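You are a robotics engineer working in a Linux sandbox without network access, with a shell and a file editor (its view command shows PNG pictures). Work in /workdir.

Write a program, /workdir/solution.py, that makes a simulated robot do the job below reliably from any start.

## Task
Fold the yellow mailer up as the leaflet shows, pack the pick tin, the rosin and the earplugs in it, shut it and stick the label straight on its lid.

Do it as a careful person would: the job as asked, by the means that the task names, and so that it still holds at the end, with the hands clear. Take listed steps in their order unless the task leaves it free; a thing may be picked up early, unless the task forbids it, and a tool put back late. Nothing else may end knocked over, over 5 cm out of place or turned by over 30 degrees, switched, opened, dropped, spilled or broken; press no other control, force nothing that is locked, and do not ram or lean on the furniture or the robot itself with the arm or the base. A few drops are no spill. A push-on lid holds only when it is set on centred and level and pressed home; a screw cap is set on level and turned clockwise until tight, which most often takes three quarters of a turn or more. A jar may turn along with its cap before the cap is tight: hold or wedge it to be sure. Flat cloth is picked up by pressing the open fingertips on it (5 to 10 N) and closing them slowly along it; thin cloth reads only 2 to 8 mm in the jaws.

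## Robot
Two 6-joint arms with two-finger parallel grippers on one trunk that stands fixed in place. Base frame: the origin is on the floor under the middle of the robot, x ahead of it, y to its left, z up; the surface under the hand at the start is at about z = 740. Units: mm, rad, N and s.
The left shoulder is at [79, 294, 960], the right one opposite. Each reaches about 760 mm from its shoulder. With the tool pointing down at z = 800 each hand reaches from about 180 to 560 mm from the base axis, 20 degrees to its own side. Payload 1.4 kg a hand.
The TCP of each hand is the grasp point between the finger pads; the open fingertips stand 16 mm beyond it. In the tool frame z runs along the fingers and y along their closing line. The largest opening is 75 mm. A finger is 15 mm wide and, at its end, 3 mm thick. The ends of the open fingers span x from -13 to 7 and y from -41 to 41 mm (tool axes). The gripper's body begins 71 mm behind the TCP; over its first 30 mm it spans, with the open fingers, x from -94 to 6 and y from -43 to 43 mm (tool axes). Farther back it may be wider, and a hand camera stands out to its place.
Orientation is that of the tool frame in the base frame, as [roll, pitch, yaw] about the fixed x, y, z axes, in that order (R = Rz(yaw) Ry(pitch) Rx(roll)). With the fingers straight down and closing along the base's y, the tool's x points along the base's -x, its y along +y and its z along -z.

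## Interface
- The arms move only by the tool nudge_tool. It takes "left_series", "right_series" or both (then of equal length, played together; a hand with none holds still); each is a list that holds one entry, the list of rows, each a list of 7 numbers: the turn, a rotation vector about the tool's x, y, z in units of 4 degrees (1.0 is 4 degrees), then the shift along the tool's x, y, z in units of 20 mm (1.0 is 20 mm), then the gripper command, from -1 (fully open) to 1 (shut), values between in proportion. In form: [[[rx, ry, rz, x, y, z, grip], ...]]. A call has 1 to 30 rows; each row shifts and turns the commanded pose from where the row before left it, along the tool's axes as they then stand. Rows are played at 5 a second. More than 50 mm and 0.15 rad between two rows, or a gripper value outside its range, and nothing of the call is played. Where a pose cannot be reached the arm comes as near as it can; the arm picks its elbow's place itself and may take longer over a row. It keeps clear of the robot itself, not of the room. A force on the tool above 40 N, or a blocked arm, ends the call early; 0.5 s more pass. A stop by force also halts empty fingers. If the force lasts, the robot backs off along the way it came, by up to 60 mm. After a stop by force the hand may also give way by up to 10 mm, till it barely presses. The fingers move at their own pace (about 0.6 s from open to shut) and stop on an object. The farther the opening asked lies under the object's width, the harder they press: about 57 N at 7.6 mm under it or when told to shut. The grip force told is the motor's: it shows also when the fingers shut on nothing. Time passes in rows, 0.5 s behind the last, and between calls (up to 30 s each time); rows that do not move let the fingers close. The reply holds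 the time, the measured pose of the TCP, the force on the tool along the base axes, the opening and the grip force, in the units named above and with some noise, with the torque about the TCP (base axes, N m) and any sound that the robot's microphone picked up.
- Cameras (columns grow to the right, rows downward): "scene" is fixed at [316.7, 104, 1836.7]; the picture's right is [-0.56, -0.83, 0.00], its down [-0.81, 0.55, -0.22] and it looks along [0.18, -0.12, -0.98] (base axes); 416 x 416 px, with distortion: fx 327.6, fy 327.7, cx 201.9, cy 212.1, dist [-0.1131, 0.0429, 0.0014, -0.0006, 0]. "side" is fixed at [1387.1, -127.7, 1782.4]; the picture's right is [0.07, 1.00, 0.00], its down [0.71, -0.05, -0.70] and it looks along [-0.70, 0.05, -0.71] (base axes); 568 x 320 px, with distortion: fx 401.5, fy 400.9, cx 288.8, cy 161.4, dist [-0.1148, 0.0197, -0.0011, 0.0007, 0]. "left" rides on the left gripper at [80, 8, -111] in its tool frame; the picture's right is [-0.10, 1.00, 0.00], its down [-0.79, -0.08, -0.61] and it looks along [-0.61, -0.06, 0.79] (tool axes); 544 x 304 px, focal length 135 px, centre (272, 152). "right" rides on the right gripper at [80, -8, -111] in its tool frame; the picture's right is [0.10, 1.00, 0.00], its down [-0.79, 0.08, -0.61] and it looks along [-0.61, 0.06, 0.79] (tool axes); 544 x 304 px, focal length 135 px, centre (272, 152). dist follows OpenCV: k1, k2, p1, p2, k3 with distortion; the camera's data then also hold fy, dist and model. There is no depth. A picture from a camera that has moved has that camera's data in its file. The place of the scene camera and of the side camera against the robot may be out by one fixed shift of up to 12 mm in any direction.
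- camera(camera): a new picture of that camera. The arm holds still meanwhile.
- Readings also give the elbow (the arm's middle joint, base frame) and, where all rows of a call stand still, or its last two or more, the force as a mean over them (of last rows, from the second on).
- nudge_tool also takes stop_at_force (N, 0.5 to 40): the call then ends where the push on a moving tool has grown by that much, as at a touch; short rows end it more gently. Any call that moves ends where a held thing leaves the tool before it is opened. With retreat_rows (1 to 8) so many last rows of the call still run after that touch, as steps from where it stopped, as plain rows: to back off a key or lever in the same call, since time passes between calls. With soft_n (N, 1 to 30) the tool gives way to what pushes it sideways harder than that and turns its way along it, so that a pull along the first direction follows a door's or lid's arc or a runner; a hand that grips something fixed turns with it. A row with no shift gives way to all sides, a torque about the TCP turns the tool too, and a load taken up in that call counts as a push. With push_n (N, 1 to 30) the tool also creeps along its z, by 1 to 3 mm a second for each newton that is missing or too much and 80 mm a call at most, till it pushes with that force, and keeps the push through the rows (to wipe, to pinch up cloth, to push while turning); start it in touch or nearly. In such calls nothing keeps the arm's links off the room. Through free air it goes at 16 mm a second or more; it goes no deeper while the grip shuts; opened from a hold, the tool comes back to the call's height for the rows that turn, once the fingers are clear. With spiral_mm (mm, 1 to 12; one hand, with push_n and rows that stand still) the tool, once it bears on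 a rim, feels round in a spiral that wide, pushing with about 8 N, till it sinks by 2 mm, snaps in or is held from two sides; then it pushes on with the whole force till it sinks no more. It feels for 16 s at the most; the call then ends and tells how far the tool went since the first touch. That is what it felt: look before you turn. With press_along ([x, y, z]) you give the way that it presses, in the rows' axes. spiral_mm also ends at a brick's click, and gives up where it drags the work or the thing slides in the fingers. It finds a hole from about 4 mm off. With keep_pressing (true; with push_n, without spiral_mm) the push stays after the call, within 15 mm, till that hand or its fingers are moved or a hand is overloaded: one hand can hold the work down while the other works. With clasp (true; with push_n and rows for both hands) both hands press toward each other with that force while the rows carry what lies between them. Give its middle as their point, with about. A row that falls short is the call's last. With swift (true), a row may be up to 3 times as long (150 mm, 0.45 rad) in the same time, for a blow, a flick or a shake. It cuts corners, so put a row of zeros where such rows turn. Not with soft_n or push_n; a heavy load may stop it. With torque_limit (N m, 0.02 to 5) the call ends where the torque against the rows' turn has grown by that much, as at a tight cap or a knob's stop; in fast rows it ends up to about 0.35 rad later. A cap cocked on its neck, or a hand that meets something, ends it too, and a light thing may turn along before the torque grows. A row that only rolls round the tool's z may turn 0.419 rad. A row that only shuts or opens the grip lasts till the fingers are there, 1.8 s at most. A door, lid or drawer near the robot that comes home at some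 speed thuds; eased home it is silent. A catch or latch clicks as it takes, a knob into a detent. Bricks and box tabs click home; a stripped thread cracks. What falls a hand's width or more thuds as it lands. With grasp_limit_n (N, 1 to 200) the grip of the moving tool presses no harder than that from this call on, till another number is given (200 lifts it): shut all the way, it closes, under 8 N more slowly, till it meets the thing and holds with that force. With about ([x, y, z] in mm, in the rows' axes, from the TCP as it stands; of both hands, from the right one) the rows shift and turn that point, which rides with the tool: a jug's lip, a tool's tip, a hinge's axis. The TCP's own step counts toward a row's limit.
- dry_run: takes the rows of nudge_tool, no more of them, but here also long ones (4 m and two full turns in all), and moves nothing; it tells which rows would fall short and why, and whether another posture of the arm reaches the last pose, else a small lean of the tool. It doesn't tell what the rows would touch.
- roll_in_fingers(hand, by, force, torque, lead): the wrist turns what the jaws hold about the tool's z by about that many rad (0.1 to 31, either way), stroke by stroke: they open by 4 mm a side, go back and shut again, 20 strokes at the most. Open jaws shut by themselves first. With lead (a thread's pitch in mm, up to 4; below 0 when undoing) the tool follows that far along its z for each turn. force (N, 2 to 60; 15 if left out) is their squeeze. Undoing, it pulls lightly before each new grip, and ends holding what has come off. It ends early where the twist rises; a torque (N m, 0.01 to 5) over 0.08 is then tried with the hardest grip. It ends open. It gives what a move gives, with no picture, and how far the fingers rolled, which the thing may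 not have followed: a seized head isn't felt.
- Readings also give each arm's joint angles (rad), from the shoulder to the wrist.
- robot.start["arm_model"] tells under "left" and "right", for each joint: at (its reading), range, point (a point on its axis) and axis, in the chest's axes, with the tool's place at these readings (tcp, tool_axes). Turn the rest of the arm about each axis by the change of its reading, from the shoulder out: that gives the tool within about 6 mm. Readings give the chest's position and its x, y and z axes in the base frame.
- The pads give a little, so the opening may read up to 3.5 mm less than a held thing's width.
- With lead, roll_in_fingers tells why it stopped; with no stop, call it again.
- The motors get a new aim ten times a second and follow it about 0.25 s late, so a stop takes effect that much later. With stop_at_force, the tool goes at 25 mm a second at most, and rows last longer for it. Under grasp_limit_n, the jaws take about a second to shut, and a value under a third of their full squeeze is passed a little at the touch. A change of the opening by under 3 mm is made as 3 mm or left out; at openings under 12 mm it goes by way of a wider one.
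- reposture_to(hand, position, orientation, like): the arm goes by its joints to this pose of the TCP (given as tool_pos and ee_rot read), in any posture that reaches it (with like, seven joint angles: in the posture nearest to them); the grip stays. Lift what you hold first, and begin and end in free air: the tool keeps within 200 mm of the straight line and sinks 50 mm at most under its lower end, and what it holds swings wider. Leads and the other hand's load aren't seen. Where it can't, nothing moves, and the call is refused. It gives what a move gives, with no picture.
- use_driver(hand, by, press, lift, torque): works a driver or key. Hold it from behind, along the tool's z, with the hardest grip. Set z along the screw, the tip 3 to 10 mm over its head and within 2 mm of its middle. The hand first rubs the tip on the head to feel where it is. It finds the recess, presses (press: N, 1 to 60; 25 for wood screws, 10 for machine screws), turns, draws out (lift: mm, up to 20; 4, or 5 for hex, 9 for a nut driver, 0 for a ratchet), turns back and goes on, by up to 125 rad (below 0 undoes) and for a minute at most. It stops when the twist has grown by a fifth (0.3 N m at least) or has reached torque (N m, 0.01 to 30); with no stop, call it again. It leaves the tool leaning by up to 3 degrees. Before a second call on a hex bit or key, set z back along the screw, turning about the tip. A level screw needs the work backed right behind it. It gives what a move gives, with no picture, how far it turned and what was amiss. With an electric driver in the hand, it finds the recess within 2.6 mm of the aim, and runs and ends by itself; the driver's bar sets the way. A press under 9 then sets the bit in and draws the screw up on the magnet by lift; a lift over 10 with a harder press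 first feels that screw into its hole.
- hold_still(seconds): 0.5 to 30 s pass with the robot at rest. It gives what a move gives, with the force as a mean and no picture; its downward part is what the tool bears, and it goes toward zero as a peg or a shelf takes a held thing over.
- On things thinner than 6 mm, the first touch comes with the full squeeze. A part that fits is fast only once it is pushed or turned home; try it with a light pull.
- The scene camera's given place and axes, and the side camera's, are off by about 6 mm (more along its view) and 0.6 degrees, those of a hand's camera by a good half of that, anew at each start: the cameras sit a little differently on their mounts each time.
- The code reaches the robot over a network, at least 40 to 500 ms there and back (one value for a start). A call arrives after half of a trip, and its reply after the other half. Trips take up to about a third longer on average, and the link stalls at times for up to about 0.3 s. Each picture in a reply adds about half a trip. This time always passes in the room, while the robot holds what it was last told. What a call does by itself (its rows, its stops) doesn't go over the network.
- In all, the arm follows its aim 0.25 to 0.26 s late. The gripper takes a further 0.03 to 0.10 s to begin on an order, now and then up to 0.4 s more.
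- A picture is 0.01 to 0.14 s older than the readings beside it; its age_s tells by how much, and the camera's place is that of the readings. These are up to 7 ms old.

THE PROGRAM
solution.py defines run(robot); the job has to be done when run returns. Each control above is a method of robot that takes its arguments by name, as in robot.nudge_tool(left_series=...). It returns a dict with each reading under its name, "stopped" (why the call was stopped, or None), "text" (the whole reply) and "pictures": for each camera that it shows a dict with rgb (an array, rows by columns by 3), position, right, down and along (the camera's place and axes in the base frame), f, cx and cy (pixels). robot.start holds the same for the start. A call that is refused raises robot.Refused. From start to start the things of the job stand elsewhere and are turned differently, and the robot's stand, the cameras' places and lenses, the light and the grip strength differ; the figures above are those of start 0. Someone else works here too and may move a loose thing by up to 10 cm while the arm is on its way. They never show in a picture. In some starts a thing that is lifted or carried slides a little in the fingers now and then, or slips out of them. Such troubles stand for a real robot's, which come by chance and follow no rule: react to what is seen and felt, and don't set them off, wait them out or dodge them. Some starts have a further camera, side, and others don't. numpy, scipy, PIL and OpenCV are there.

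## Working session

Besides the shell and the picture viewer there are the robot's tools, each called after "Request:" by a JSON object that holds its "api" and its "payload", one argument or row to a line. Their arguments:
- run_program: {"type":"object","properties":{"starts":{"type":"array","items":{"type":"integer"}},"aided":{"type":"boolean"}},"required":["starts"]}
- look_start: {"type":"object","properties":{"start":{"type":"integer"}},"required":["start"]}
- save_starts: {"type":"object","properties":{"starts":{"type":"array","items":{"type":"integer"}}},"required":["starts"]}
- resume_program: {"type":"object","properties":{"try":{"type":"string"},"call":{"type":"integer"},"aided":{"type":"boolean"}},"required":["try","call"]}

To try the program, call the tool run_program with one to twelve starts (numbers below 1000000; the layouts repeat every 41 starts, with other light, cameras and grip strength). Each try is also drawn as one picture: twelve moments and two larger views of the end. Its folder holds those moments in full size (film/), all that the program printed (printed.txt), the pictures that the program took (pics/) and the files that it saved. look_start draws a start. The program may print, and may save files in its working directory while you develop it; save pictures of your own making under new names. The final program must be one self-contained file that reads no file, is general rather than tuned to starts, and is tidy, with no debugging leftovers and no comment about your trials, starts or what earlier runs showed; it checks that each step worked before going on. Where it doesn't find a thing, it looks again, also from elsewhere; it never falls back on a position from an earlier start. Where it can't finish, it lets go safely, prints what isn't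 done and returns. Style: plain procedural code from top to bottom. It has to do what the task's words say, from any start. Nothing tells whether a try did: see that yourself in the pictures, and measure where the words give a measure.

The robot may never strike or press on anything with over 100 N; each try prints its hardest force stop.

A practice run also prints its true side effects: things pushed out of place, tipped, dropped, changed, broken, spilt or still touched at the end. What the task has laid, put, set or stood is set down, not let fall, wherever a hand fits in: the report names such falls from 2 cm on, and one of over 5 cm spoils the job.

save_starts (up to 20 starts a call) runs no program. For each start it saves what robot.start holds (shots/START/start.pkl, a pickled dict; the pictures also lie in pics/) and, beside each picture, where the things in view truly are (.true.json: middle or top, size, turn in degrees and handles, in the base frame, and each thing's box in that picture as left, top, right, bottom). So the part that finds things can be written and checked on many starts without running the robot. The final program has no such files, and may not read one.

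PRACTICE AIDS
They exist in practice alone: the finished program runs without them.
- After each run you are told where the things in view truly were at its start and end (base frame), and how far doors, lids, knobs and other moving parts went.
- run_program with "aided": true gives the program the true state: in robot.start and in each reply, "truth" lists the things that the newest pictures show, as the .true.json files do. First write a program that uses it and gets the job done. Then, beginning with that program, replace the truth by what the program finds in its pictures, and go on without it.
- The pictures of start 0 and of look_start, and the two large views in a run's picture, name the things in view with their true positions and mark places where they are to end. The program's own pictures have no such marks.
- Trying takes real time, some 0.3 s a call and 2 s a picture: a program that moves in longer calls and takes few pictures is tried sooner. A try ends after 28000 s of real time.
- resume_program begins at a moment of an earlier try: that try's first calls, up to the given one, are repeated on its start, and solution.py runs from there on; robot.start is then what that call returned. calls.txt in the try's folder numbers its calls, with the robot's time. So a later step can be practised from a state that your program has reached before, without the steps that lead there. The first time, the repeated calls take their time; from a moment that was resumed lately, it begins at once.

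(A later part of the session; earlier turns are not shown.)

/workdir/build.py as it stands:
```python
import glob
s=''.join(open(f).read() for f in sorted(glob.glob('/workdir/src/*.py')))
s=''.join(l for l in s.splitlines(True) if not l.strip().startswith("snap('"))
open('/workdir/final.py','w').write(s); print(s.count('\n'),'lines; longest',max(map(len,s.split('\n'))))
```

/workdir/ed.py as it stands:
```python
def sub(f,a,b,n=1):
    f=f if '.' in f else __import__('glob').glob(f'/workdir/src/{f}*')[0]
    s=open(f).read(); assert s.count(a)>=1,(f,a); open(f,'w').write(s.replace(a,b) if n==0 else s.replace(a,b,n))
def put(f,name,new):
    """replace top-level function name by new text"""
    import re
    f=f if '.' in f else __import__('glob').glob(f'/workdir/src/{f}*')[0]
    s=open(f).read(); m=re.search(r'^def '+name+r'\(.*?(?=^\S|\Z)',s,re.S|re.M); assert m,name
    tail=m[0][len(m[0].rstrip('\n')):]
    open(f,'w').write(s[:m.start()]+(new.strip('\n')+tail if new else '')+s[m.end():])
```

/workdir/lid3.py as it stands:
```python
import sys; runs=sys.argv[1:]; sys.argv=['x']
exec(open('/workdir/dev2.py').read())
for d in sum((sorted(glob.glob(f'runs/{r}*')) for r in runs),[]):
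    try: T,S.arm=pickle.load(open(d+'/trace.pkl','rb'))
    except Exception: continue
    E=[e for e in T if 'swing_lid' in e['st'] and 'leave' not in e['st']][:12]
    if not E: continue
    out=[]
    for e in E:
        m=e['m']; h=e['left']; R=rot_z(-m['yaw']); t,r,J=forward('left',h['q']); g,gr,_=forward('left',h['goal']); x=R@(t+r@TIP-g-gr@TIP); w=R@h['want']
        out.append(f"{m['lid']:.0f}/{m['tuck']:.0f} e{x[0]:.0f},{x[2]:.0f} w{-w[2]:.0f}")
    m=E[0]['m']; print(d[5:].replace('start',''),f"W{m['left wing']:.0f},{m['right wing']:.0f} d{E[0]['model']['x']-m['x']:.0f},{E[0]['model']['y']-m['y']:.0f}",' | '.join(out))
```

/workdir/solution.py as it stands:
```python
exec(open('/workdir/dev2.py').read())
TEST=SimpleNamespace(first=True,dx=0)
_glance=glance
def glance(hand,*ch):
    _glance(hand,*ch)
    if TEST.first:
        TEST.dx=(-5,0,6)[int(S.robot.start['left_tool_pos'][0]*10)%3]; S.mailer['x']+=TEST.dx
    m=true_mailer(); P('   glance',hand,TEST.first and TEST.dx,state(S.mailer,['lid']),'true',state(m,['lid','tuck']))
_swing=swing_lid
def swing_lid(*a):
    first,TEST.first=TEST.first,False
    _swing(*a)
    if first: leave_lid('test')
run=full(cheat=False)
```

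```bash
cd /workdir; diff v/src_102/60_lid.py src/60_lid.py; for r in 090 094 095 101 103 104 105; do python lid3.py $r 2>/dev/null | cut -c1-170; done
```

```text
49c49
<     S.mailer.update(lid=28, tuck=55)
---
>     S.mailer.update(lid=28, tuck=62)
55c55,57
<     """See where the lid is, and from the near fingertip how far the flap is folded."""
---
>     """See where the lid is, and from the near fingertip how far the flap is folded.
>     The two hands' cameras differ by some millimetres, so only more than that counts as a shift of the box."""
>     before = S.mailer['x']
56a59
>     S.mailer['x'] -= np.clip(S.mailer['x'] - before, -8, 8)
64,67c67,79
< def hand_tuck_over(lid):
<     """The right hand bends the tuck flap down, and the left one takes it over."""
<     def grip(lid, tuck, down=4):
<         return tuck_grip('right', lid, tuck, down, 12, 180)._replace(force=along(0.2 * down, 0, -down))
---
> def tuck_end(lid, tuck, down=0):
>     """The right hand's grip on the end of the tuck flap, which leaves room for the left hand."""
>     return tuck_grip('right', lid, tuck, down, 12, 180)._replace(force=along(0.2 * down, 0, -down))
> 
> 
> def release_tuck(lid, tuck):
>     """The right hand lets go of the flap and leaves toward its edge, clear of the wing."""
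>     grip = tuck_end(lid, tuck)
>     move('right', grip, jaws=18, rest=3)
>     clear_of_wing = grip._replace(point=grip.point + along(-20, 0, -4))
>     move('right', clear_of_wing, backed_off(clear_of_wing, 60), step=10)
>     travel('right', lookout('right'), OPEN)
> 
68a81,97
> def stand_lid_up():
>     """Bend back a lid that has stayed half shut, while the left hand holds the box down by its side wall."""
>     observe('lid', 'tuck')
>     lid, tuck = S.mailer['lid'], S.mailer['tuck']
>     hold('left', spot(-46, 99, TOP), facing('left', -90, 60), 10)
>     pinch('right', tuck_end(lid, tuck), 32)
>     move('right', *[tuck_end(angle, tuck) for angle in np.linspace(lid, -30, 12)], step=10, rest=2)
>     wait(8)
>     move('right', *[tuck_end(angle, tuck) for angle in (-20, -10, 0)], step=10)
>     S.mailer['lid'] = 5
>     release_tuck(5, tuck)
>     let_go('left')
> 
> 
> def hand_tuck_over(lid):
>     """The right hand bends the tuck flap down, and the left one takes it over.
>     A lid that has been bent before falls forward more, so it is held further back."""
70,71c99,101
<     pinch('right', grip(*start, 0), 45 if start[1] < 30 else 32)
<     follow('right', [grip(*angles) for angles in between(start, (lid, 95), parts=6)] + [grip(lid, 95)] * 2, along(1, 0))
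---
>     end = (lid, 95) if start[1] < 20 else (lid - 12, 102)
>     pinch('right', tuck_end(*start), 45 if start[1] < 20 else 32)
>     follow('right', [tuck_end(*angles, 4) for angles in between(start, end, parts=6) + [end] * 2], along(1, 0))
79,81c109
<     move('right', grip(lid, 92, 0), jaws=22, rest=3)
<     move('right', backed_off(grip(lid, 92, 0), 60), step=12)
<     travel('right', lookout('right'), OPEN)
---
>     release_tuck(end[0], end[1] - 3)
86,87c114,115
<     spring out again to hold the lid. Gives the jaws' opening."""
<     lid, extra = S.mailer['lid'], 0
---
>     spring out again to hold the lid. Gives the flap's angle and the jaws' opening that were last aimed at."""
>     lid, start, extra = S.mailer['lid'], S.mailer['x'], 0
95c123,125
<     return jaws
---
>             if S.mailer['x'] > start + 20:
>                 leave_lid('the box slides away')
>     return tuck, jaws
98c128
< def swing_lid(upright, jaws):
---
> def swing_lid(upright, tuck, jaws):
100,101c130,131
<     move('left', *[astride_lid(lid, 116, slant, jaws, down) for lid, slant, down in
<                    between((S.mailer['lid'], 0, 5), (upright + 58, 29, 2), parts=14)], step=10, rest=1)
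---
>     move('left', *[astride_lid(lid, tuck, slant, jaws, down) for lid, tuck, slant, down in
>                    between((S.mailer['lid'], tuck, 0, 5), (upright + 58, 116, 29, 3), parts=14)], step=10, rest=1)
104c134
<         extra = follow('left', [astride_lid(upright + lid, 116, 34, jaws, 2) for lid in lids], UP, extra)
---
>         extra = follow('left', [astride_lid(upright + lid, 116, 34, jaws, 2.7) for lid in lids], UP, extra)
123,124c153,154
<     if S.mailer['tuck'] > 20:
<         observe('lid', 'tuck')
---
>     if S.mailer['tuck'] > 20 and S.mailer['lid'] + S.mailer['back'] > 100:
>         return stand_lid_up()
126,128c156,158
<     hand_tuck_over(np.clip(S.mailer['lid'], upright + 10, upright + 18))
<     jaws = fold_tuck()
<     swing_lid(upright, jaws)
---
>     hand_tuck_over(np.clip(S.mailer['lid'], upright + (10 if S.mailer['tuck'] < 20 else 14), upright + 18))
>     tuck, jaws = fold_tuck()
>     swing_lid(upright, tuck, jaws)
090_20 W89,88 d4,2 43/131 e11,9 w2 | 50/131 e10,8 w2 | 55/130 e9,8 w3 | 58/128 e6,4 w4
090_21 W88,93 d5,4 47/127 e5,6 w2 | 53/127 e4,6 w2 | 60/126 e2,4 w3 | 61/126 e2,3 w3
090_23 W88,88 d-2,-0 50/122 e7,4 w2 | 56/122 e7,4 w2 | 62/120 e4,2 w2 | 64/118 e4,1 w3
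090_24 W95,92 d-11,3 57/111 e1,4 w2 | 65/109 e1,2 w2 | 69/106 e-1,3 w2 | 69/106 e-1,2 w2
090_27 W90,92 d8,1 37/138 e15,11 w2 | 43/137 e14,13 w2 | 47/136 e13,13 w3 | 53/135 e11,8 w5 | 64/131 e5,-1 w5 | 69/129 e2,-2 w5
090_28 W88,89 d3,3 44/131 e10,7 w2 | 49/131 e8,6 w2 | 54/130 e6,6 w3 | 56/130 e6,5 w3 | 58/128 e6,3 w4 | 66/125 e2,-0 w4
090_31 W91,89 d1,5 47/127 e7,9 w2 | 53/126 e6,9 w2 | 63/123 e2,3 w3 | 64/122 e2,2 w3
090_32 W90,88 d0,5 50/121 e5,8 w2 | 58/119 e2,5 w2 | 64/116 e1,3 w2 | 66/114 e-0,1 w3
090_34 W88,88 d1,2 48/124 e7,5 w2 | 55/124 e6,3 w2 | 60/122 e4,3 w2 | 61/121 e3,2 w3
090_35 W90,94 d4,6 48/126 e8,7 w2 | 53/125 e6,8 w2 | 61/122 e3,5 w3 | 65/120 e1,1 w3
090_37 W92,92 d6,3 39/135 e12,7 w2 | 46/135 e12,8 w2 | 48/135 e11,11 w3 | 52/133 e9,7 w4 | 59/131 e7,2 w4 | 68/127 e3,-3 w5
094_39 W90,92 d3,-0 47/130 e10,8 w2 | 53/130 e9,9 w2 | 61/127 e5,6 w3 | 65/125 e2,3 w4
094_41 W89,88 d0,4 44/126 e7,9 w2 | 52/125 e6,6 w2 | 57/124 e3,6 w3 | 60/122 e2,3 w3
094_42 W88,89 d-2,7 50/120 e5,7 w2 | 58/118 e4,4 w2 | 65/113 e1,2 w2 | 65/113 e1,1 w3
094_44 W90,89 d-0,6 46/127 e8,8 w2 | 53/126 e6,6 w2 | 60/125 e4,4 w3 | 62/124 e3,3 w3
094_45 W89,89 d3,2 46/128 e8,7 w2 | 52/128 e8,6 w2 | 57/127 e5,6 w3 | 61/125 e4,2 w3
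094_47 W90,93 d2,4 49/122 e5,7 w2 | 57/121 e3,6 w2 | 66/115 e-1,0 w3 | 66/115 e-1,1 w3
094_49 W88,94 d5,2 41/132 e10,6 w2 | 47/131 e9,6 w2 | 50/132 e9,6 w3 | 51/131 e8,5 w3 | 55/129 e7,3 w4 | 62/126 e3,-0 w4
094_50 W93,89 d-3,3 52/124 e5,4 w2 | 58/124 e5,4 w2 | 62/123 e4,3 w2 | 63/122 e4,3 w3
094_54 W91,93 d3,2 46/130 e9,8 w2 | 51/130 e8,8 w2 | 58/128 e6,7 w3 | 60/127 e4,4 w4
094_56 W89,92 d1,-0 48/126 e7,9 w2 | 55/126 e5,7 w2 | 62/123 e2,4 w3 | 65/122 e1,2 w3
094_57 W92,89 d2,-1 47/129 e8,6 w2 | 53/128 e7,5 w2 | 58/127 e5,6 w3 | 60/126 e3,4 w3
094_66 W92,88 d12,-1 34/135 e13,14 w2 | 39/134 e13,16 w2 | 41/135 e14,19 w4 | 41/134 e14,19 w5 | 42/134 e16,18 w5 | 45/135 e16,19 w5 | 45/135 e17,19 w5 | 47/135 e17,20 w5
095_43 W91,90 d3,2 41/132 e12,8 w2 | 48/132 e10,7 w2 | 53/132 e9,6 w3 | 55/131 e8,4 w3 | 57/130 e9,3 w4 | 63/127 e5,0 w4
095_46 W95,90 d-13,4 62/110 e3,2 w2 | 68/109 e1,1 w2 | 73/105 e-0,-0 w2 | 73/105 e-0,-0 w2
095_48 W88,94 d5,7 40/132 e10,9 w2 | 48/132 e9,8 w2 | 50/132 e9,10 w3 | 54/131 e7,7 w4 | 61/127 e4,-1 w4 | 67/125 e2,-2 w4
095_52 W88,93 d2,5 47/126 e9,9 w2 | 54/125 e7,6 w2 | 62/121 e3,4 w3 | 64/120 e2,2 w3
095_53 W88,89 d2,4 46/126 e8,8 w2 | 52/126 e7,7 w2 | 58/123 e4,7 w3 | 62/121 e2,3 w3
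095_55 W88,90 d-0,5 46/128 e9,8 w2 | 53/128 e7,7 w2 | 61/126 e4,4 w3 | 62/125 e3,3 w3
095_58 W89,91 d0,2 46/127 e9,8 w2 | 52/126 e6,6 w2 | 59/124 e4,5 w3 | 62/122 e2,2 w3
095_68 W91,91 d2,0 49/126 e7,6 w2 | 56/126 e5,5 w2 | 62/123 e3,4 w2 | 65/122 e1,1 w3
095_85 W90,90 d-1,3 46/125 e8,5 w2 | 54/125 e6,4 w2 | 61/123 e3,1 w2 | 61/123 e4,1 w2
095_97 W88,91 d3,3 45/128 e6,9 w2 | 51/128 e6,9 w2 | 56/127 e3,8 w3 | 62/124 e-0,2 w4
101_128 W89,92 d2,5 45/128 e8,7 w2 | 52/128 e7,6 w2 | 57/127 e6,6 w3 | 61/124 e3,2 w3
101_133 W93,93 d2,5 44/132 e8,10 w2 | 50/132 e8,9 w2 | 54/132 e7,11 w3 | 58/130 e4,6 w4
101_142 W90,92 d4,-2 49/124 e5,5 w2 | 56/123 e3,3 w2 | 61/122 e2,4 w2 | 63/121 e1,1 w3
101_144 W88,89 d-3,3 50/120 e8,8 w2 | 60/117 e5,4 w2 | 66/113 e2,1 w2 | 67/113 e1,0 w3
101_145 W90,89 d3,3 43/130 e8,8 w2 | 49/132 e8,10 w2 | 54/131 e6,8 w3 | 59/130 e4,4 w4
101_148 W92,94 d9,-0 40/135 e11,10 w2 | 46/135 e11,11 w2 | 51/135 e9,10 w3 | 54/133 e7,7 w4
101_158 W88,92 d1,7 47/124 e8,10 w2 | 54/122 e6,8 w2 | 64/116 e1,4 w3 | 66/115 e1,1 w3
101_160 W88,92 d1,5 50/125 e7,7 w2 | 59/122 e4,4 w2 | 67/118 e1,2 w2 | 68/118 e-0,0 w3
103_148 W92,80 d8,-1 9/125 e1,-5 w5 | 18/127 e6,1 w4 | 20/133 e17,14 w4 | 22/147 e29,30 w4 | 39/138 e12,15 w3 | 41/138 e12,17 w5 | 42/138 e12,17 w6 | 42/138 e14,16 w6 | 4
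104_148 W92,94 d3,-1 15/122 e5,-4 w5 | 23/122 e7,3 w4 | 34/124 e4,3 w4 | 51/125 e3,3 w4 | 60/123 e1,-0 w3 | 66/121 e-1,-1 w3 | 66/121 e-1,-1 w3
105_148 W92,94 d-10,-1 21/115 e7,-1 w5 | 35/108 e3,1 w4 | 51/98 e-4,-2 w4 | 73/83 e-10,-12 w4
```

```bash
cd /workdir; cat src/38_observe.py; cat lid3.py; sed -n 1,140p src/20_vision.py
```

```text
# ---------------------------------------------------------------- looking at the work

LOOKOUTS = (0, 215, 160, -10, 20), (-60, 240, 190, -25, 5), (20, 260, 200, -15, 10)   # x, y, z, yaw, tilt

# Places to look down from; together they cover the table on either side of the mailer.
ITEM_SEARCH = [(380, 290), (260, 320), (520, 300), (400, 430), (400, 170), (280, 170), (560, 160)]
LABEL_SEARCH = [(380, -420), (380, -300), (330, -520), (480, -450)]


def lookout(hand, number=0):
    x, y, z, *angles = LOOKOUTS[number]
    point = vec(np.clip(S.mailer['x'], 345, 430) + x, S.mailer['y'] + SIDE[hand] * y, TABLE + z)
    return Way(point, hand_tool(hand, *angles))


def loose_creases():
    """The creases that have been bent and that no latched side wall holds."""
    held = ('front', 'back', *S.latched) if S.latched else ()
    return [name for name in CREASES if S.mailer[name] > 10 and name.split()[0] not in held and 'rim' not in name]


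def observe(*changed):
    """Look at the mailer with both hands; changed names the creases that may be far from what is expected.
    As long as the views do not bear out what is made of them, look from elsewhere too."""
    S.views, best = [], (0, None)
    for number in range(len(LOOKOUTS)):
        for hand in HANDS:
            attempt('looking', lambda: travel(hand, lookout(hand, number), None if S.arm[hand].load else OPEN, rest=1))
        S.views += [snap(hand) for hand in HANDS]
        snap('scene')
        mailer = track(S.views, S.mailer, list(dict.fromkeys([*changed, *loose_creases() * (number > 0)])))
        best = max(best, (agreement(S.views, mailer), mailer), key=lambda pair: pair[0])
        if best[0] > 0.6:
            break
    if best[0] < 0.4:
        raise GiveUp('the mailer is not to be seen as it should be')
    S.mailer = best[1]


def glance(hand, *changed):
    """Follow the mailer with one picture from a hand that waits beside it."""
    views = [snap(hand)]
    mailer = track(views, S.mailer, changed)
    if agreement(views, mailer) > 0.5:
        S.mailer.update({name: mailer[name] for name in ('x', 'y', 'yaw', *changed)})


def seek(name, places, floor=TABLE):
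    """Find a thing, looking down from one of these places after the other and then from right above it."""
    def look_down(x, y, within):
        above = np.clip(x, 230, 520)
        rot = hand_tool(hand, 0, np.clip((above - 400) / 6, -15, 20))
        ways = [Way(vec(above, y + SIDE[hand] * aside, floor), rot, tip=TIP + (15, 0, 110))
                for aside in range(0, 161, 40)]
        view = look(hand, first_roomy(hand, ways))
        return find_label(view) if name == 'label' else find_item(view, name, vec(x, y, floor), within)

    hand = 'right' if name == 'label' else 'left'
    for place in places:
        with contextlib.suppress(Mishap):
            box, exact = look_down(*place, 220)
            if box and (not exact or np.hypot(*(box.middle[:2] - place)) > 50):
                box, exact = look_down(*box.middle[:2], 60)
            if exact:
                return box
    raise GiveUp(f'no view shows the {name}')


def seek_item(name):
    known = [S.things.pop(name).middle[:2]] if name in S.things else []
    S.things[name] = seek(name, known + ITEM_SEARCH)
    return S.things[name]


def seek_label():
    known = [S.label.middle[:2]] if hasattr(S, 'label') else []
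    S.label = seek('label', known + LABEL_SEARCH, TABLE + LABEL_HEIGHT)
    middle = S.label.middle + rot_z(S.label.yaw) @ (38, 0, -LABEL_HEIGHT / 2)
    S.things.update(feeder=Box(middle, S.label.yaw, FEEDER), label=S.label)
import sys; runs=sys.argv[1:]; sys.argv=['x']
exec(open('/workdir/dev2.py').read())
for d in sum((sorted(glob.glob(f'runs/{r}*')) for r in runs),[]):
    try: T,S.arm=pickle.load(open(d+'/trace.pkl','rb'))
    except Exception: continue
    E=[e for e in T if 'swing_lid' in e['st'] and 'leave' not in e['st']][:12]
    if not E: continue
    out=[]
    for e in E:
        m=e['m']; h=e['left']; R=rot_z(-m['yaw']); t,r,J=forward('left',h['q']); g,gr,_=forward('left',h['goal']); x=R@(t+r@TIP-g-gr@TIP); w=R@h['want']
        out.append(f"{m['lid']:.0f}/{m['tuck']:.0f} e{x[0]:.0f},{x[2]:.0f} w{-w[2]:.0f}")
    m=E[0]['m']; print(d[5:].replace('start',''),f"W{m['left wing']:.0f},{m['right wing']:.0f} d{E[0]['model']['x']-m['x']:.0f},{E[0]['model']['y']-m['y']:.0f}",' | '.join(out))


# ---------------------------------------------------------------- the mailer
# Its frame: origin on the table under the middle of the bottom, x toward the lid, y to the left.

CARD = 3.0
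DEPTH, WIDTH, HEIGHT = 59.0, 103.4, 74.0    # from the middle to the bottom's creases; height of a wall
TOP = HEIGHT + 1                            # of the shut lid

Panel = namedtuple('Panel', 'parent crease outward outline')


def mirrored(half):
    return half + [(x, -y) for x, y in reversed(half)]


def cut_blank():
    """The panels of the flat blank, each after the one that it hangs on."""
    panels = {
        'bottom': Panel(None, None, None, mirrored([(-DEPTH, WIDTH), (DEPTH, WIDTH)])),
        'front': Panel('bottom', (-DEPTH, 0), (-1, 0), mirrored([(-132.5, 11), (-132.5, 100), (-DEPTH, 100)])),
        'back': Panel('bottom', (DEPTH, 0), (1, 0), mirrored([(DEPTH, 100), (132.7, 100)])),
        'lid': Panel('back', (132.7, 0), (1, 0), mirrored([(132.7, 92), (248.3, 92)])),
        'tuck': Panel('lid', (248.3, 0), (1, 0), mirrored([(248.3, 87), (296, 87), (310, 81), (315, 68)]))}
    ear = [(62, 100), (62, 151), (66, 155), (115, 155), (128.5, 131), (131, 100)]
    wing = [(137, 92), (139.5, 108), (149, 125), (165, 142), (184, 156), (219, 156), (241, 92)]
    for hand, side in SIDE.items():
        for name, parent, outline in (
                ('front ear', 'front', [(-x, y) for x, y in ear]), ('back ear', 'back', ear), ('wing', 'lid', wing),
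                ('outer', 'bottom', [(-60, WIDTH), (-60, 177.4), (60, 177.4), (60, WIDTH)]),
                ('rim', hand + ' outer', [(-58, 177.4), (-58, 184.1), (58, 184.1), (58, 177.4)]),
                ('inner', hand + ' rim', [(-56, 184.1), (-53.5, 257), (53.5, 257), (56, 184.1)])):
            outline = [(x, side * y) for x, y in outline]
            panels[f'{hand} {name}'] = Panel(parent, (0, outline[0][1]), (0, side), outline)
    return panels


PANELS = cut_blank()
CREASES = list(PANELS)[1:]
SWINGS = {'inner': (0, 181), 'wing': (-24, 111), 'lid': (1, 92), 'tuck': (0, 151)}   # others swing from 0 to 110


def flat_mailer(x, y, yaw):
    return {'x': x, 'y': y, 'yaw': yaw, **dict.fromkeys(CREASES, 0.0)}


def unfold(mailer):
    """For each panel, the turn and shift that take its place in the blank to its place in the room."""
    frames = {'bottom': (rot_z(mailer['yaw']), vec(mailer['x'], mailer['y'], TABLE + CARD / 2))}
    for name in CREASES:
        panel = PANELS[name]
        rot, shift = frames[panel.parent]
        bend = turn((panel.outward[1], -panel.outward[0], 0), np.radians(mailer[name]))
        pivot = vec(*panel.crease, 0)
        frames[name] = rot @ bend, shift + rot @ (pivot - bend @ pivot)
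    return frames


def on_panel(name, x, y, z=0, mailer=None):
    """The place in the room of a point of the blank; z is its height over the card's middle."""
    rot, shift = unfold(mailer or S.mailer)[name]
    return shift + rot @ (x, y, z)


def edge_samples():
    """Points along the panels' edges: panel number, place in the blank, direction out of the panel."""
    numbers, points, normals = [], [], []
    for number, panel in enumerate(PANELS.values()):
        corners = np.array(panel.outline, float)
        for start, end in zip(corners, np.roll(corners, -1, axis=0)):
            length = np.linalg.norm(end - start)
            normal = vec(end[1] - start[1], start[0] - end[0]) / length
            normal *= np.sign(normal @ (start - corners.mean(axis=0)))
            count = int(length / 6) if length > 12 and abs(start[0] + 132.5) + abs(length - 22) > 1 else 0
            for share in (np.arange(count) + 0.5) / max(count, 1):
                numbers.append(number)
                points.append([*(start + share * (end - start)), 0])
                normals.append([*normal, 0])
    return np.array(numbers), np.array(points), np.array(normals)


EDGE_PANEL, EDGE_POINT, EDGE_NORMAL = edge_samples()


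def placed(mailer, numbers, points):
    rots, shifts = map(np.array, zip(*unfold(mailer).values()))
    return np.einsum('nij,nj->ni', rots[numbers], points) + shifts[numbers]


def card_hits(mailer, origin, targets):
    """For rays from origin through the targets, the share of the way at which each panel is met."""
    hits = np.full((len(PANELS), len(targets)), np.inf)
    for number, (name, (rot, shift)) in enumerate(unfold(mailer).items()):
        start, way = (origin - shift) @ rot, (targets - origin) @ rot
        share = -start[2] / np.where(np.abs(way[:, 2]) < 1e-9, 1e-9, way[:, 2])
        corners = np.array(PANELS[name].outline, float)
        sides = np.roll(corners, -1, axis=0) - corners
        offsets = (start[:2] + share[:, None] * way[:, :2])[:, None] - corners
        cross = sides[:, 0] * offsets[..., 1] - sides[:, 1] * offsets[..., 0]
        inside = ((cross >= 0).all(axis=1) | (cross <= 0).all(axis=1)) & (share > 0)
        hits[number, inside] = share[inside]
    return hits


# ---------------------------------------------------------------- pictures

def develop(camera, picture):
    """A picture with its camera's data, maps of brightness and yellow, and votes for card (1) or against (-1)."""
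    view = SimpleNamespace(camera=camera, rgb=picture['rgb'].astype(np.float32), lens=picture.get('dist'),
                           focus=vec(picture['f'], picture.get('fy', picture['f'])),
                           centre=vec(picture['cx'], picture['cy']))
    axes = np.array([picture['right'], picture['down'], picture['along']]).T
    view.place, view.axes = np.array(picture['position']), Rotation.from_matrix(axes).as_matrix()
    if camera in HANDS:
        tcp, rot = read_pose(camera)
        view.joints, view.seat = read_joints(camera), (rot.T @ (view.place - tcp), rot.T @ view.axes)
        view.place, view.axes = camera_pose(view, S.arm[camera].offset, S.arm[camera].mount)
    red, green, blue = np.moveaxis(view.rgb, 2, 0)
    view.bright, view.chroma = (red + green) / 2, (red + green) / 2 - blue
    view.yellow = (view.chroma > 0.5 * view.bright + 5) & (green > 0.55 * red) & (green < 1.1 * red)
    red, green, blue = np.moveaxis(cv2.blur(view.rgb, (3, 3)), 2, 0)
    view.yellow |= ((blue < green * (0.25 + view.bright / 700) - 1)
                    & (green > np.maximum(7, 0.33 * red)) & (green < 1.1 * red))
    view.free = ~behind_arms(view) | view.yellow
    view.votes = np.where(view.yellow, 1, -1.0 * view.free * np.clip(view.bright / 60, 0.3, 1))
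    return view


def behind_arms(view):
    """The pixels in which an arm may be."""
    mask = np.zeros(view.bright.shape, np.uint8)
    for hand in HANDS:
        centres, radii = balls_at(hand, read_joints(hand) + S.arm[hand].offset)
        for centre, radius in zip(centres[0], radii + 3):
            sight = centre - view.place
            if sight @ view.axes[:, 2] > radius + 10:
                across = radius * unit(np.cross(sight, view.axes[:, 1] + 0.01))
                ring = [centre + turn(unit(sight), angle) @ across for angle in np.arange(0, 6.2, 0.7)]
                cv2.fillConvexPoly(mask, project(view, np.array(ring)).astype(np.int32), 1)
    return mask > 0
```

```bash
cd /workdir; python - <<'E'
exec(open('ed.py').read())
sub('60','(upright + 58, 116, 29, 3)','(upright + 58, 116, 29, 2)')
sub('60','jaws, 2.7)','jaws, 2)')
E
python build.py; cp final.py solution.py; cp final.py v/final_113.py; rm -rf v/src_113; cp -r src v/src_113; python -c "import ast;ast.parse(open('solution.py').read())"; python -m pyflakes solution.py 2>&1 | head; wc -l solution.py
```

```text
2123 lines; longest 120
python3.13: No module named pyflakes
2123 solution.py
```

Request:
{"api": "run_program", "payload": {
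  "starts": [163,171,172,173,174,175,176,177,178,179,180,181]
}}

```text
start 163: the program ran to its end; ended at 1638 s after 715 calls; force stops 0; side effects: none; picture: runs/113_start163/film.png
truly, at the start (base frame, mm): yellow mailer middle [396.0, -69.0, 741.0], turned -64.0 degrees; pick tin middle [266.0, 256.0, 748.0], turned -85.0 degrees; yellow mailer inside top [400.0, -67.0, 743.0], turned -64.0 degrees; rosin middle [496.0, 283.0, 748.0], turned -83.0 degrees; earplugs middle [361.0, 248.0, 748.0], turned -98.0 degrees; label middle [327.0, -471.0, 815.0], turned -110.0 degrees; yellow mailer front wall middle [310.0, -111.0, 741.0], turned to 0.0 degrees (shut 90.0, open 0.0); yellow mailer left front ear middle [256.0, 3.0, 741.0], turned to -0.0 degrees (shut 90.0, open 0.0); yellow mailer right front ear middle [367.0, -224.0, 741.0], turned to -0.0 degrees (shut 90.0, open 0.0); yellow mailer left outer wall middle [334.0, 57.0, 741.0], turned to -0.0 degrees (shut 90.0, open 0.0); yellow mailer right outer wall middle [458.0, -195.0, 741.0], turned to -0.0 degrees (shut 90.0, open 0.0); yellow mailer left inner wall middle [299.0, 129.0, 741.0], turned to 0.0 degrees (shut 90.0, open 0.0); yellow mailer back wall middle [483.0, -26.0, 741.0], turned to -0.0 degrees (shut 90.0, open 0.0); yellow mailer left wall top middle [317.0, 94.0, 741.0], turned to 0.0 degrees (shut 90.0, open 0.0); yellow mailer right wall top middle [476.0, -231.0, 741.0], turned to 0.0 degrees (shut 90.0, open 0.0); yellow mailer left back ear middle [426.0, 86.0, 741.0], turned to 0.0 degrees (shut 90.0, open 0.0)
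truly, at the end (base frame, mm): yellow mailer middle [392.0, -19.0, 741.0], turned -71.0 degrees; pick tin middle [410.0, -43.0, 751.0], turned 20.0 degrees; yellow mailer inside top [396.0, -17.0, 743.0], turned -71.0 degrees; rosin middle [394.0, 18.0, 751.0], turned 19.0 degrees; earplugs middle [403.0, -37.0, 768.0], turned -162.0 degrees; label middle [403.0, -40.0, 815.0], turned -71.0 degrees; yellow mailer left wall top middle [359.0, 76.0, 816.0], turned to 80.3 degrees (shut 90.0, open 0.0); yellow mailer right wall top middle [425.0, -113.0, 816.0], turned to 80.5 degrees (shut 90.0, open 0.0); yellow mailer left back ear middle [389.0, 86.0, 777.0], turned to 89.5 degrees (shut 90.0, open 0.0); yellow mailer right front ear middle [394.0, -124.0, 777.0], turned to 89.5 degrees (shut 90.0, open 0.0); yellow mailer left outer wall middle [358.0, 79.0, 779.0], turned to 89.7 degrees (shut 90.0, open 0.0); yellow mailer left lid wing middle [364.0, 68.0, 786.0], turned to 91.1 degrees (shut 90.0, open 0.0); yellow mailer right outer wall middle [426.0, -116.0, 779.0], turned to 89.7 degrees (shut 90.0, open 0.0); yellow mailer left inner wall middle [360.0, 72.0, 780.0], turned to 99.1 degrees (shut 90.0, open 0.0); yellow mailer right lid wing middle [424.0, -105.0, 786.0], turned to 89.6 degrees (shut 90.0, open 0.0); yellow mailer right inner wall middle [424.0, -110.0, 780.0], turned to 98.9 degrees (shut 90.0, open 0.0)
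truly, parts that move: yellow mailer front wall turns from 90 (shut) to 0 (open) degrees: 0 at the start, 0 to 142.1 on the way, 89.4 at the end; yellow mailer left front ear turns from 90 (shut) to 0 (open) degrees: -0 at the start, -1.2 to 145.6 on the way, 89.5 at the end; yellow mailer right front ear turns from 90 (shut) to 0 (open) degrees: -0 at the start, -23.6 to 144.1 on the way, 89.5 at the end; yellow mailer left outer wall turns from 90 (shut) to 0 (open) degrees: -0 at the start, -0 to 90.9 on the way, 89.7 at the end; yellow mailer right outer wall turns from 90 (shut) to 0 (open) degrees: -0 at the start, -0 to 90.4 on the way, 89.7 at the end; yellow mailer left inner wall turns from 90 (shut) to 0 (open) degrees: 0 at the start, 0 to 134 on the way, 99.1 at the end; yellow mailer back wall turns from 90 (shut) to 0 (open) degrees: -0 at the start, -0 to 142.4 on the way, 90.9 at the end; yellow mailer left wall top turns from 90 (shut) to 0 (open) degrees: 0 at the start, -2.7 to 82.2 on the way, 80.3 at the end

start 171: the program ran to its end; ended at 1644 s after 772 calls; force stops 0; side effects: none; picture: runs/113_start171/film.png
truly, at the start (base frame, mm): yellow mailer middle [446.0, -189.0, 741.0], turned -109.0 degrees; pick tin middle [300.0, 225.0, 748.0], turned -89.0 degrees; yellow mailer inside top [450.0, -190.0, 743.0], turned -109.0 degrees; rosin middle [549.0, 254.0, 748.0], turned -38.0 degrees; earplugs middle [435.0, 194.0, 748.0], turned -109.0 degrees; label middle [423.0, -525.0, 815.0], turned -83.0 degrees; yellow mailer front wall middle [355.0, -158.0, 741.0], turned to 0.0 degrees (shut 90.0, open 0.0); yellow mailer left front ear middle [397.0, -39.0, 741.0], turned to -0.0 degrees (shut 90.0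, open 0.0); yellow mailer right front ear middle [316.0, -278.0, 741.0], turned to -0.0 degrees (shut 90.0, open 0.0); yellow mailer right outer wall middle [401.0, -322.0, 741.0], turned to -0.0 degrees (shut 90.0, open 0.0); yellow mailer left wall top middle [504.0, -17.0, 741.0], turned to 0.0 degrees (shut 90.0, open 0.0); yellow mailer left outer wall middle [491.0, -56.0, 741.0], turned to -0.0 degrees (shut 90.0, open 0.0); yellow mailer left inner wall middle [516.0, 20.0, 741.0], turned to 0.0 degrees (shut 90.0, open 0.0); yellow mailer right wall top middle [388.0, -360.0, 741.0], turned to 0.0 degrees (shut 90.0, open 0.0); yellow mailer back wall middle [537.0, -219.0, 741.0], turned to -0.0 degrees (shut 90.0, open 0.0); yellow mailer right inner wall middle [376.0, -398.0, 741.0], turned to 0.0 degrees (shut 90.0, open 0.0)
truly, at the end (base frame, mm): yellow mailer middle [388.0, -21.0, 741.0], turned -70.0 degrees; pick tin middle [407.0, -46.0, 751.0], turned 20.0 degrees; yellow mailer inside top [391.0, -20.0, 743.0], turned -70.0 degrees; rosin middle [387.0, 16.0, 751.0], turned 19.0 degrees; earplugs middle [410.0, -38.0, 768.0], turned -161.0 degrees; label middle [390.0, -40.0, 815.0], turned -70.0 degrees; yellow mailer right wall top middle [421.0, -116.0, 816.0], turned to 89.1 degrees (shut 90.0, open 0.0); yellow mailer left wall top middle [354.0, 73.0, 816.0], turned to 83.3 degrees (shut 90.0, open 0.0); yellow mailer right front ear middle [391.0, -127.0, 777.0], turned to 89.5 degrees (shut 90.0, open 0.0); yellow mailer left back ear middle [384.0, 84.0, 777.0], turned to 89.5 degrees (shut 90.0, open 0.0); yellow mailer right outer wall middle [423.0, -119.0, 779.0], turned to 89.6 degrees (shut 90.0, open 0.0); yellow mailer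 left outer wall middle [353.0, 76.0, 779.0], turned to 89.7 degrees (shut 90.0, open 0.0); yellow mailer right lid wing middle [420.0, -106.0, 786.0], turned to 93.4 degrees (shut 90.0, open 0.0); yellow mailer right inner wall middle [420.0, -112.0, 779.0], turned to 90.3 degrees (shut 90.0, open 0.0); yellow mailer left lid wing middle [358.0, 66.0, 786.0], turned to 89.2 degrees (shut 90.0, open 0.0); yellow mailer left inner wall middle [355.0, 69.0, 780.0], turned to 96.1 degrees (shut 90.0, open 0.0)
truly, parts that move: yellow mailer front wall turns from 90 (shut) to 0 (open) degrees: 0 at the start, 0 to 140.1 on the way, 89.4 at the end; yellow mailer left front ear turns from 90 (shut) to 0 (open) degrees: -0 at the start, -1.2 to 144 on the way, 89.5 at the end; yellow mailer right front ear turns from 90 (shut) to 0 (open) degrees: -0 at the start, -23.9 to 147.1 on the way, 89.5 at the end; yellow mailer right outer wall turns from 90 (shut) to 0 (open) degrees: -0 at the start, -2.4 to 90.4 on the way, 89.6 at the end; yellow mailer left wall top turns from 90 (shut) to 0 (open) degrees: 0 at the start, -2.7 to 85.9 on the way, 83.3 at the end; yellow mailer left outer wall turns from 90 (shut) to 0 (open) degrees: -0 at the start, -0 to 91.4 on the way, 89.7 at the end; yellow mailer left inner wall turns from 90 (shut) to 0 (open) degrees: 0 at the start, 0 to 133.5 on the way, 96.1 at the end; yellow mailer right wall top turns from 90 (shut) to 0 (open) degrees: 0 at the start, -2.7 to 90.2 on the way, 89.1 at the end

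start 172: the program ran to its end; ended at 1948 s after 900 calls; force stops 0; side effects: none; picture: runs/113_start172/film.png
truly, at the start (base frame, mm): yellow mailer middle [459.0, -125.0, 741.0], turned -115.0 degrees; pick tin middle [366.0, 216.0, 748.0], turned -76.0 degrees; yellow mailer inside top [463.0, -127.0, 743.0], turned -115.0 degrees; rosin middle [574.0, 251.0, 748.0], turned 81.0 degrees; earplugs middle [483.0, 216.0, 748.0], turned -92.0 degrees; label middle [480.0, -531.0, 815.0], turned -72.0 degrees; yellow mailer right front ear middle [320.0, -199.0, 741.0], turned to -0.0 degrees (shut 90.0, open 0.0); yellow mailer front wall middle [373.0, -84.0, 741.0], turned to 0.0 degrees (shut 90.0, open 0.0); yellow mailer right outer wall middle [399.0, -252.0, 741.0], turned to -0.0 degrees (shut 90.0, open 0.0); yellow mailer right wall top middle [382.0, -288.0, 741.0], turned to 0.0 degrees (shut 90.0, open 0.0); yellow mailer right inner wall middle [365.0, -324.0, 741.0], turned to 0.0 degrees (shut 90.0, open 0.0); yellow mailer left front ear middle [428.0, 30.0, 741.0], turned to -0.0 degrees (shut 90.0, open 0.0); yellow mailer right back ear middle [491.0, -280.0, 741.0], turned to 0.0 degrees (shut 90.0, open 0.0); yellow mailer back wall middle [546.0, -166.0, 741.0], turned to -0.0 degrees (shut 90.0, open 0.0); yellow mailer left outer wall middle [519.0, 2.0, 741.0], turned to -0.0 degrees (shut 90.0, open 0.0); yellow mailer left wall top middle [536.0, 39.0, 741.0], turned to 0.0 degrees (shut 90.0, open 0.0)
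truly, at the end (base frame, mm): yellow mailer middle [376.0, -27.0, 741.0], turned -64.0 degrees; pick tin middle [397.0, -49.0, 751.0], turned 25.0 degrees; yellow mailer inside top [380.0, -25.0, 743.0], turned -64.0 degrees; rosin middle [372.0, 10.0, 751.0], turned 26.0 degrees; earplugs middle [392.0, -42.0, 768.0], turned -155.0 degrees; label middle [381.0, -43.0, 815.0], turned -64.0 degrees; yellow mailer right wall top middle [420.0, -117.0, 816.0], turned to 82.1 degrees (shut 90.0, open 0.0); yellow mailer left wall top middle [333.0, 64.0, 816.0], turned to 82.5 degrees (shut 90.0, open 0.0); yellow mailer right front ear middle [390.0, -131.0, 777.0], turned to 89.5 degrees (shut 90.0, open 0.0); yellow mailer left back ear middle [361.0, 77.0, 777.0], turned to 89.5 degrees (shut 90.0, open 0.0); yellow mailer right outer wall middle [421.0, -120.0, 779.0], turned to 89.7 degrees (shut 90.0, open 0.0); yellow mailer right lid wing middle [417.0, -108.0, 786.0], turned to 92.4 degrees (shut 90.0, open 0.0); yellow mailer right inner wall middle [418.0, -113.0, 780.0], turned to 97.3 degrees (shut 90.0, open 0.0); yellow mailer left outer wall middle [331.0, 67.0, 779.0], turned to 89.7 degrees (shut 90.0, open 0.0); yellow mailer left lid wing middle [338.0, 57.0, 786.0], turned to 91.2 degrees (shut 90.0, open 0.0); yellow mailer left inner wall middle [334.0, 60.0, 780.0], turned to 96.9 degrees (shut 90.0, open 0.0)
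truly, parts that move: yellow mailer right front ear turns from 90 (shut) to 0 (open) degrees: -0 at the start, -23.3 to 147.7 on the way, 89.5 at the end; yellow mailer front wall turns from 90 (shut) to 0 (open) degrees: 0 at the start, 0 to 141.7 on the way, 89.4 at the end; yellow mailer right outer wall turns from 90 (shut) to 0 (open) degrees: -0 at the start, -0 to 90.4 on the way, 89.7 at the end; yellow mailer right wall top turns from 90 (shut) to 0 (open) degrees: 0 at the start, -2.5 to 82.4 on the way, 82.1 at the end; yellow mailer right inner wall turns from 90 (shut) to 0 (open) degrees: 0 at the start, 0 to 139.6 on the way, 97.3 at the end; yellow mailer left front ear turns from 90 (shut) to 0 (open) degrees: -0 at the start, -1.2 to 145.4 on the way, 89.5 at the end; yellow mailer right back ear turns from 90 (shut) to 0 (open) degrees: 0 at the start, -1.1 to 152.7 on the way, 89.5 at the end; yellow mailer back wall turns from 90 (shut) to 0 (open) degrees: -0 at the start, -0.1 to 142 on the way, 90.8 at the end

start 173: the program ran to its end; ended at 1724 s after 725 calls; force stops 0; side effects: none; picture: runs/113_start173/film.png
truly, at the start (base frame, mm): yellow mailer middle [342.0, -113.0, 741.0], turned -73.0 degrees; pick tin middle [254.0, 283.0, 748.0], turned -121.0 degrees; yellow mailer inside top [346.0, -112.0, 743.0], turned -73.0 degrees; rosin middle [495.0, 343.0, 748.0], turned 67.0 degrees; earplugs middle [362.0, 280.0, 748.0], turned -96.0 degrees; label middle [329.0, -460.0, 815.0], turned -79.0 degrees; yellow mailer front wall middle [250.0, -140.0, 741.0], turned to 0.0 degrees (shut 90.0, open 0.0); yellow mailer left outer wall middle [302.0, 22.0, 741.0], turned to -0.0 degrees (shut 90.0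, open 0.0); yellow mailer back wall middle [434.0, -85.0, 741.0], turned to -0.0 degrees (shut 90.0, open 0.0); yellow mailer left front ear middle [215.0, -19.0, 741.0], turned to -0.0 degrees (shut 90.0, open 0.0); yellow mailer left back ear middle [397.0, 35.0, 741.0], turned to 0.0 degrees (shut 90.0, open 0.0); yellow mailer left wall top middle [290.0, 60.0, 741.0], turned to 0.0 degrees (shut 90.0, open 0.0); yellow mailer right outer wall middle [382.0, -248.0, 741.0], turned to -0.0 degrees (shut 90.0, open 0.0); yellow mailer right front ear middle [287.0, -261.0, 741.0], turned to -0.0 degrees (shut 90.0, open 0.0); yellow mailer left inner wall middle [279.0, 98.0, 741.0], turned to 0.0 degrees (shut 90.0, open 0.0); yellow mailer right back ear middle [469.0, -207.0, 741.0], turned to 0.0 degrees (shut 90.0, open 0.0)
truly, at the end (base frame, mm): yellow mailer middle [372.0, -36.0, 741.0], turned -69.0 degrees; pick tin middle [384.0, -61.0, 751.0], turned -161.0 degrees; yellow mailer inside top [375.0, -35.0, 743.0], turned -69.0 degrees; rosin middle [367.0, 1.0, 751.0], turned 20.0 degrees; earplugs middle [383.0, -53.0, 768.0], turned -161.0 degrees; label middle [379.0, -57.0, 815.0], turned -70.0 degrees; yellow mailer left wall top middle [336.0, 58.0, 816.0], turned to 79.1 degrees (shut 90.0, open 0.0); yellow mailer right wall top middle [407.0, -130.0, 815.0], turned to 93.6 degrees (shut 90.0, open 0.0); yellow mailer left back ear middle [366.0, 69.0, 777.0], turned to 89.5 degrees (shut 90.0, open 0.0); yellow mailer right front ear middle [377.0, -141.0, 777.0], turned to 89.5 degrees (shut 90.0, open 0.0); yellow mailer left outer wall middle [335.0, 61.0, 779.0], turned to 89.7 degrees (shut 90.0, open 0.0); yellow mailer left lid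 wing middle [341.0, 50.0, 786.0], turned to 91.7 degrees (shut 90.0, open 0.0); yellow mailer left inner wall middle [337.0, 54.0, 780.0], turned to 100.2 degrees (shut 90.0, open 0.0); yellow mailer right outer wall middle [409.0, -133.0, 779.0], turned to 89.7 degrees (shut 90.0, open 0.0); yellow mailer right lid wing middle [406.0, -122.0, 786.0], turned to 89.3 degrees (shut 90.0, open 0.0); yellow mailer right inner wall middle [406.0, -126.0, 779.0], turned to 85.8 degrees (shut 90.0, open 0.0)
truly, parts that move: yellow mailer front wall turns from 90 (shut) to 0 (open) degrees: 0 at the start, 0 to 142.2 on the way, 89.4 at the end; yellow mailer left outer wall turns from 90 (shut) to 0 (open) degrees: -0 at the start, -0 to 90.7 on the way, 89.7 at the end; yellow mailer back wall turns from 90 (shut) to 0 (open) degrees: -0 at the start, -0 to 142.8 on the way, 90.9 at the end; yellow mailer left front ear turns from 90 (shut) to 0 (open) degrees: -0 at the start, -1.2 to 145.6 on the way, 89.5 at the end; yellow mailer left back ear turns from 90 (shut) to 0 (open) degrees: 0 at the start, -12.3 to 147.4 on the way, 89.5 at the end; yellow mailer left wall top turns from 90 (shut) to 0 (open) degrees: 0 at the start, -2.8 to 81.3 on the way, 79.1 at the end; yellow mailer right outer wall turns from 90 (shut) to 0 (open) degrees: -0 at the start, -2.7 to 90.4 on the way, 89.7 at the end; yellow mailer right front ear turns from 90 (shut) to 0 (open) degrees: -0 at the start, -24.3 to 147.5 on the way, 89.5 at the end

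start 174: the program ran to its end; ended at 1866 s after 808 calls; force stops 0; side effects: none; picture: runs/113_start174/film.png
truly, at the start (base frame, mm): yellow mailer middle [307.0, -142.0, 741.0], turned -112.0 degrees; pick tin middle [220.0, 281.0, 748.0], turned -74.0 degrees; yellow mailer inside top [311.0, -143.0, 743.0], turned -112.0 degrees; rosin middle [422.0, 276.0, 748.0], turned -66.0 degrees; earplugs middle [327.0, 264.0, 748.0], turned -73.0 degrees; label middle [334.0, -427.0, 815.0], turned -56.0 degrees; yellow mailer back wall middle [396.0, -178.0, 741.0], turned to -0.0 degrees (shut 90.0, open 0.0); yellow mailer left inner wall middle [391.0, 62.0, 741.0], turned to 0.0 degrees (shut 90.0, open 0.0); yellow mailer left wall top middle [376.0, 25.0, 741.0], turned to 0.0 degrees (shut 90.0, open 0.0); yellow mailer right back ear middle [346.0, -295.0, 741.0], turned to 0.0 degrees (shut 90.0, open 0.0); yellow mailer left front ear middle [268.0, 11.0, 741.0], turned to -0.0 degrees (shut 90.0, open 0.0); yellow mailer right outer wall middle [253.0, -272.0, 741.0], turned to -0.0 degrees (shut 90.0, open 0.0); yellow mailer lid middle [483.0, -215.0, 741.0], turned to -0.0 degrees (shut 90.0, open 0.0); yellow mailer left outer wall middle [361.0, -12.0, 741.0], turned to -0.0 degrees (shut 90.0, open 0.0); yellow mailer left back ear middle [443.0, -61.0, 741.0], turned to 0.0 degrees (shut 90.0, open 0.0); yellow mailer front wall middle [219.0, -105.0, 741.0], turned to 0.0 degrees (shut 90.0, open 0.0)
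truly, at the end (base frame, mm): yellow mailer middle [392.0, -22.0, 741.0], turned -71.0 degrees; pick tin middle [409.0, -48.0, 751.0], turned 17.0 degrees; yellow mailer inside top [396.0, -21.0, 743.0], turned -71.0 degrees; rosin middle [392.0, 15.0, 751.0], turned 18.0 degrees; earplugs middle [414.0, -36.0, 768.0], turned 19.0 degrees; label middle [395.0, -39.0, 815.0], turned -71.0 degrees; yellow mailer right wall top middle [424.0, -117.0, 815.0], turned to 93.4 degrees (shut 90.0, open 0.0); yellow mailer left wall top middle [359.0, 73.0, 816.0], turned to 86.5 degrees (shut 90.0, open 0.0); yellow mailer right front ear middle [393.0, -127.0, 777.0], turned to 89.5 degrees (shut 90.0, open 0.0); yellow mailer left back ear middle [389.0, 83.0, 777.0], turned to 89.5 degrees (shut 90.0, open 0.0); yellow mailer right outer wall middle [426.0, -120.0, 779.0], turned to 89.7 degrees (shut 90.0, open 0.0); yellow mailer right lid wing middle [423.0, -107.0, 786.0], turned to 92.0 degrees (shut 90.0, open 0.0); yellow mailer right inner wall middle [423.0, -113.0, 779.0], turned to 86.0 degrees (shut 90.0, open 0.0); yellow mailer left outer wall middle [358.0, 76.0, 779.0], turned to 89.6 degrees (shut 90.0, open 0.0); yellow mailer left lid wing middle [364.0, 65.0, 786.0], turned to 90.8 degrees (shut 90.0, open 0.0); yellow mailer left inner wall middle [360.0, 69.0, 779.0], turned to 92.9 degrees (shut 90.0, open 0.0)
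truly, parts that move: yellow mailer back wall turns from 90 (shut) to 0 (open) degrees: -0 at the start, -0 to 141.4 on the way, 90.8 at the end; yellow mailer left inner wall turns from 90 (shut) to 0 (open) degrees: 0 at the start, 0 to 131 on the way, 92.9 at the end; yellow mailer left wall top turns from 90 (shut) to 0 (open) degrees: 0 at the start, -2.7 to 86.8 on the way, 86.5 at the end; yellow mailer right back ear turns from 90 (shut) to 0 (open) degrees: 0 at the start, -11.2 to 160.3 on the way, 89.5 at the end; yellow mailer left front ear turns from 90 (shut) to 0 (open) degrees: -0 at the start, -1.2 to 142.8 on the way, 89.5 at the end; yellow mailer right outer wall turns from 90 (shut) to 0 (open) degrees: -0 at the start, -2.4 to 90.4 on the way, 89.7 at the end; yellow mailer lid turns from 90 (shut) to 0 (open) degrees: -0 at the start, -5.7 to 91.5 on the way, 91.5 at the end; yellow mailer left outer wall turns from 90 (shut) to 0 (open) degrees: -0 at the start, -0 to 92.2 on the way, 89.6 at the end

start 175: the program ran to its end; ended at 1525 s after 770 calls; force stops 1, the hardest at 40 N; side effects: none; picture: runs/113_start175/film.png
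truly, at the start (base frame, mm): yellow mailer middle [324.0, -109.0, 741.0], turned -107.0 degrees; pick tin middle [279.0, 236.0, 748.0], turned -55.0 degrees; yellow mailer inside top [327.0, -110.0, 743.0], turned -107.0 degrees; rosin middle [473.0, 308.0, 748.0], turned 14.0 degrees; earplugs middle [389.0, 202.0, 748.0], turned -101.0 degrees; label middle [360.0, -515.0, 815.0], turned -63.0 degrees; yellow mailer left inner wall middle [389.0, 102.0, 741.0], turned to 0.0 degrees (shut 90.0, open 0.0); yellow mailer front wall middle [232.0, -80.0, 741.0], turned to 0.0 degrees (shut 90.0, open 0.0); yellow mailer left wall top middle [377.0, 64.0, 741.0], turned to 0.0 degrees (shut 90.0, open 0.0); yellow mailer back wall middle [415.0, -137.0, 741.0], turned to -0.0 degrees (shut 90.0, open 0.0); yellow mailer right outer wall middle [282.0, -243.0, 741.0], turned to -0.0 degrees (shut 90.0, open 0.0); yellow mailer right front ear middle [196.0, -201.0, 741.0], turned to -0.0 degrees (shut 90.0, open 0.0); yellow mailer right back ear middle [377.0, -258.0, 741.0], turned to 0.0 degrees (shut 90.0, open 0.0); yellow mailer left outer wall middle [365.0, 25.0, 741.0], turned to -0.0 degrees (shut 90.0, open 0.0); yellow mailer right wall top middle [270.0, -281.0, 741.0], turned to 0.0 degrees (shut 90.0, open 0.0); yellow mailer left front ear middle [271.0, 40.0, 741.0], turned to -0.0 degrees (shut 90.0, open 0.0)
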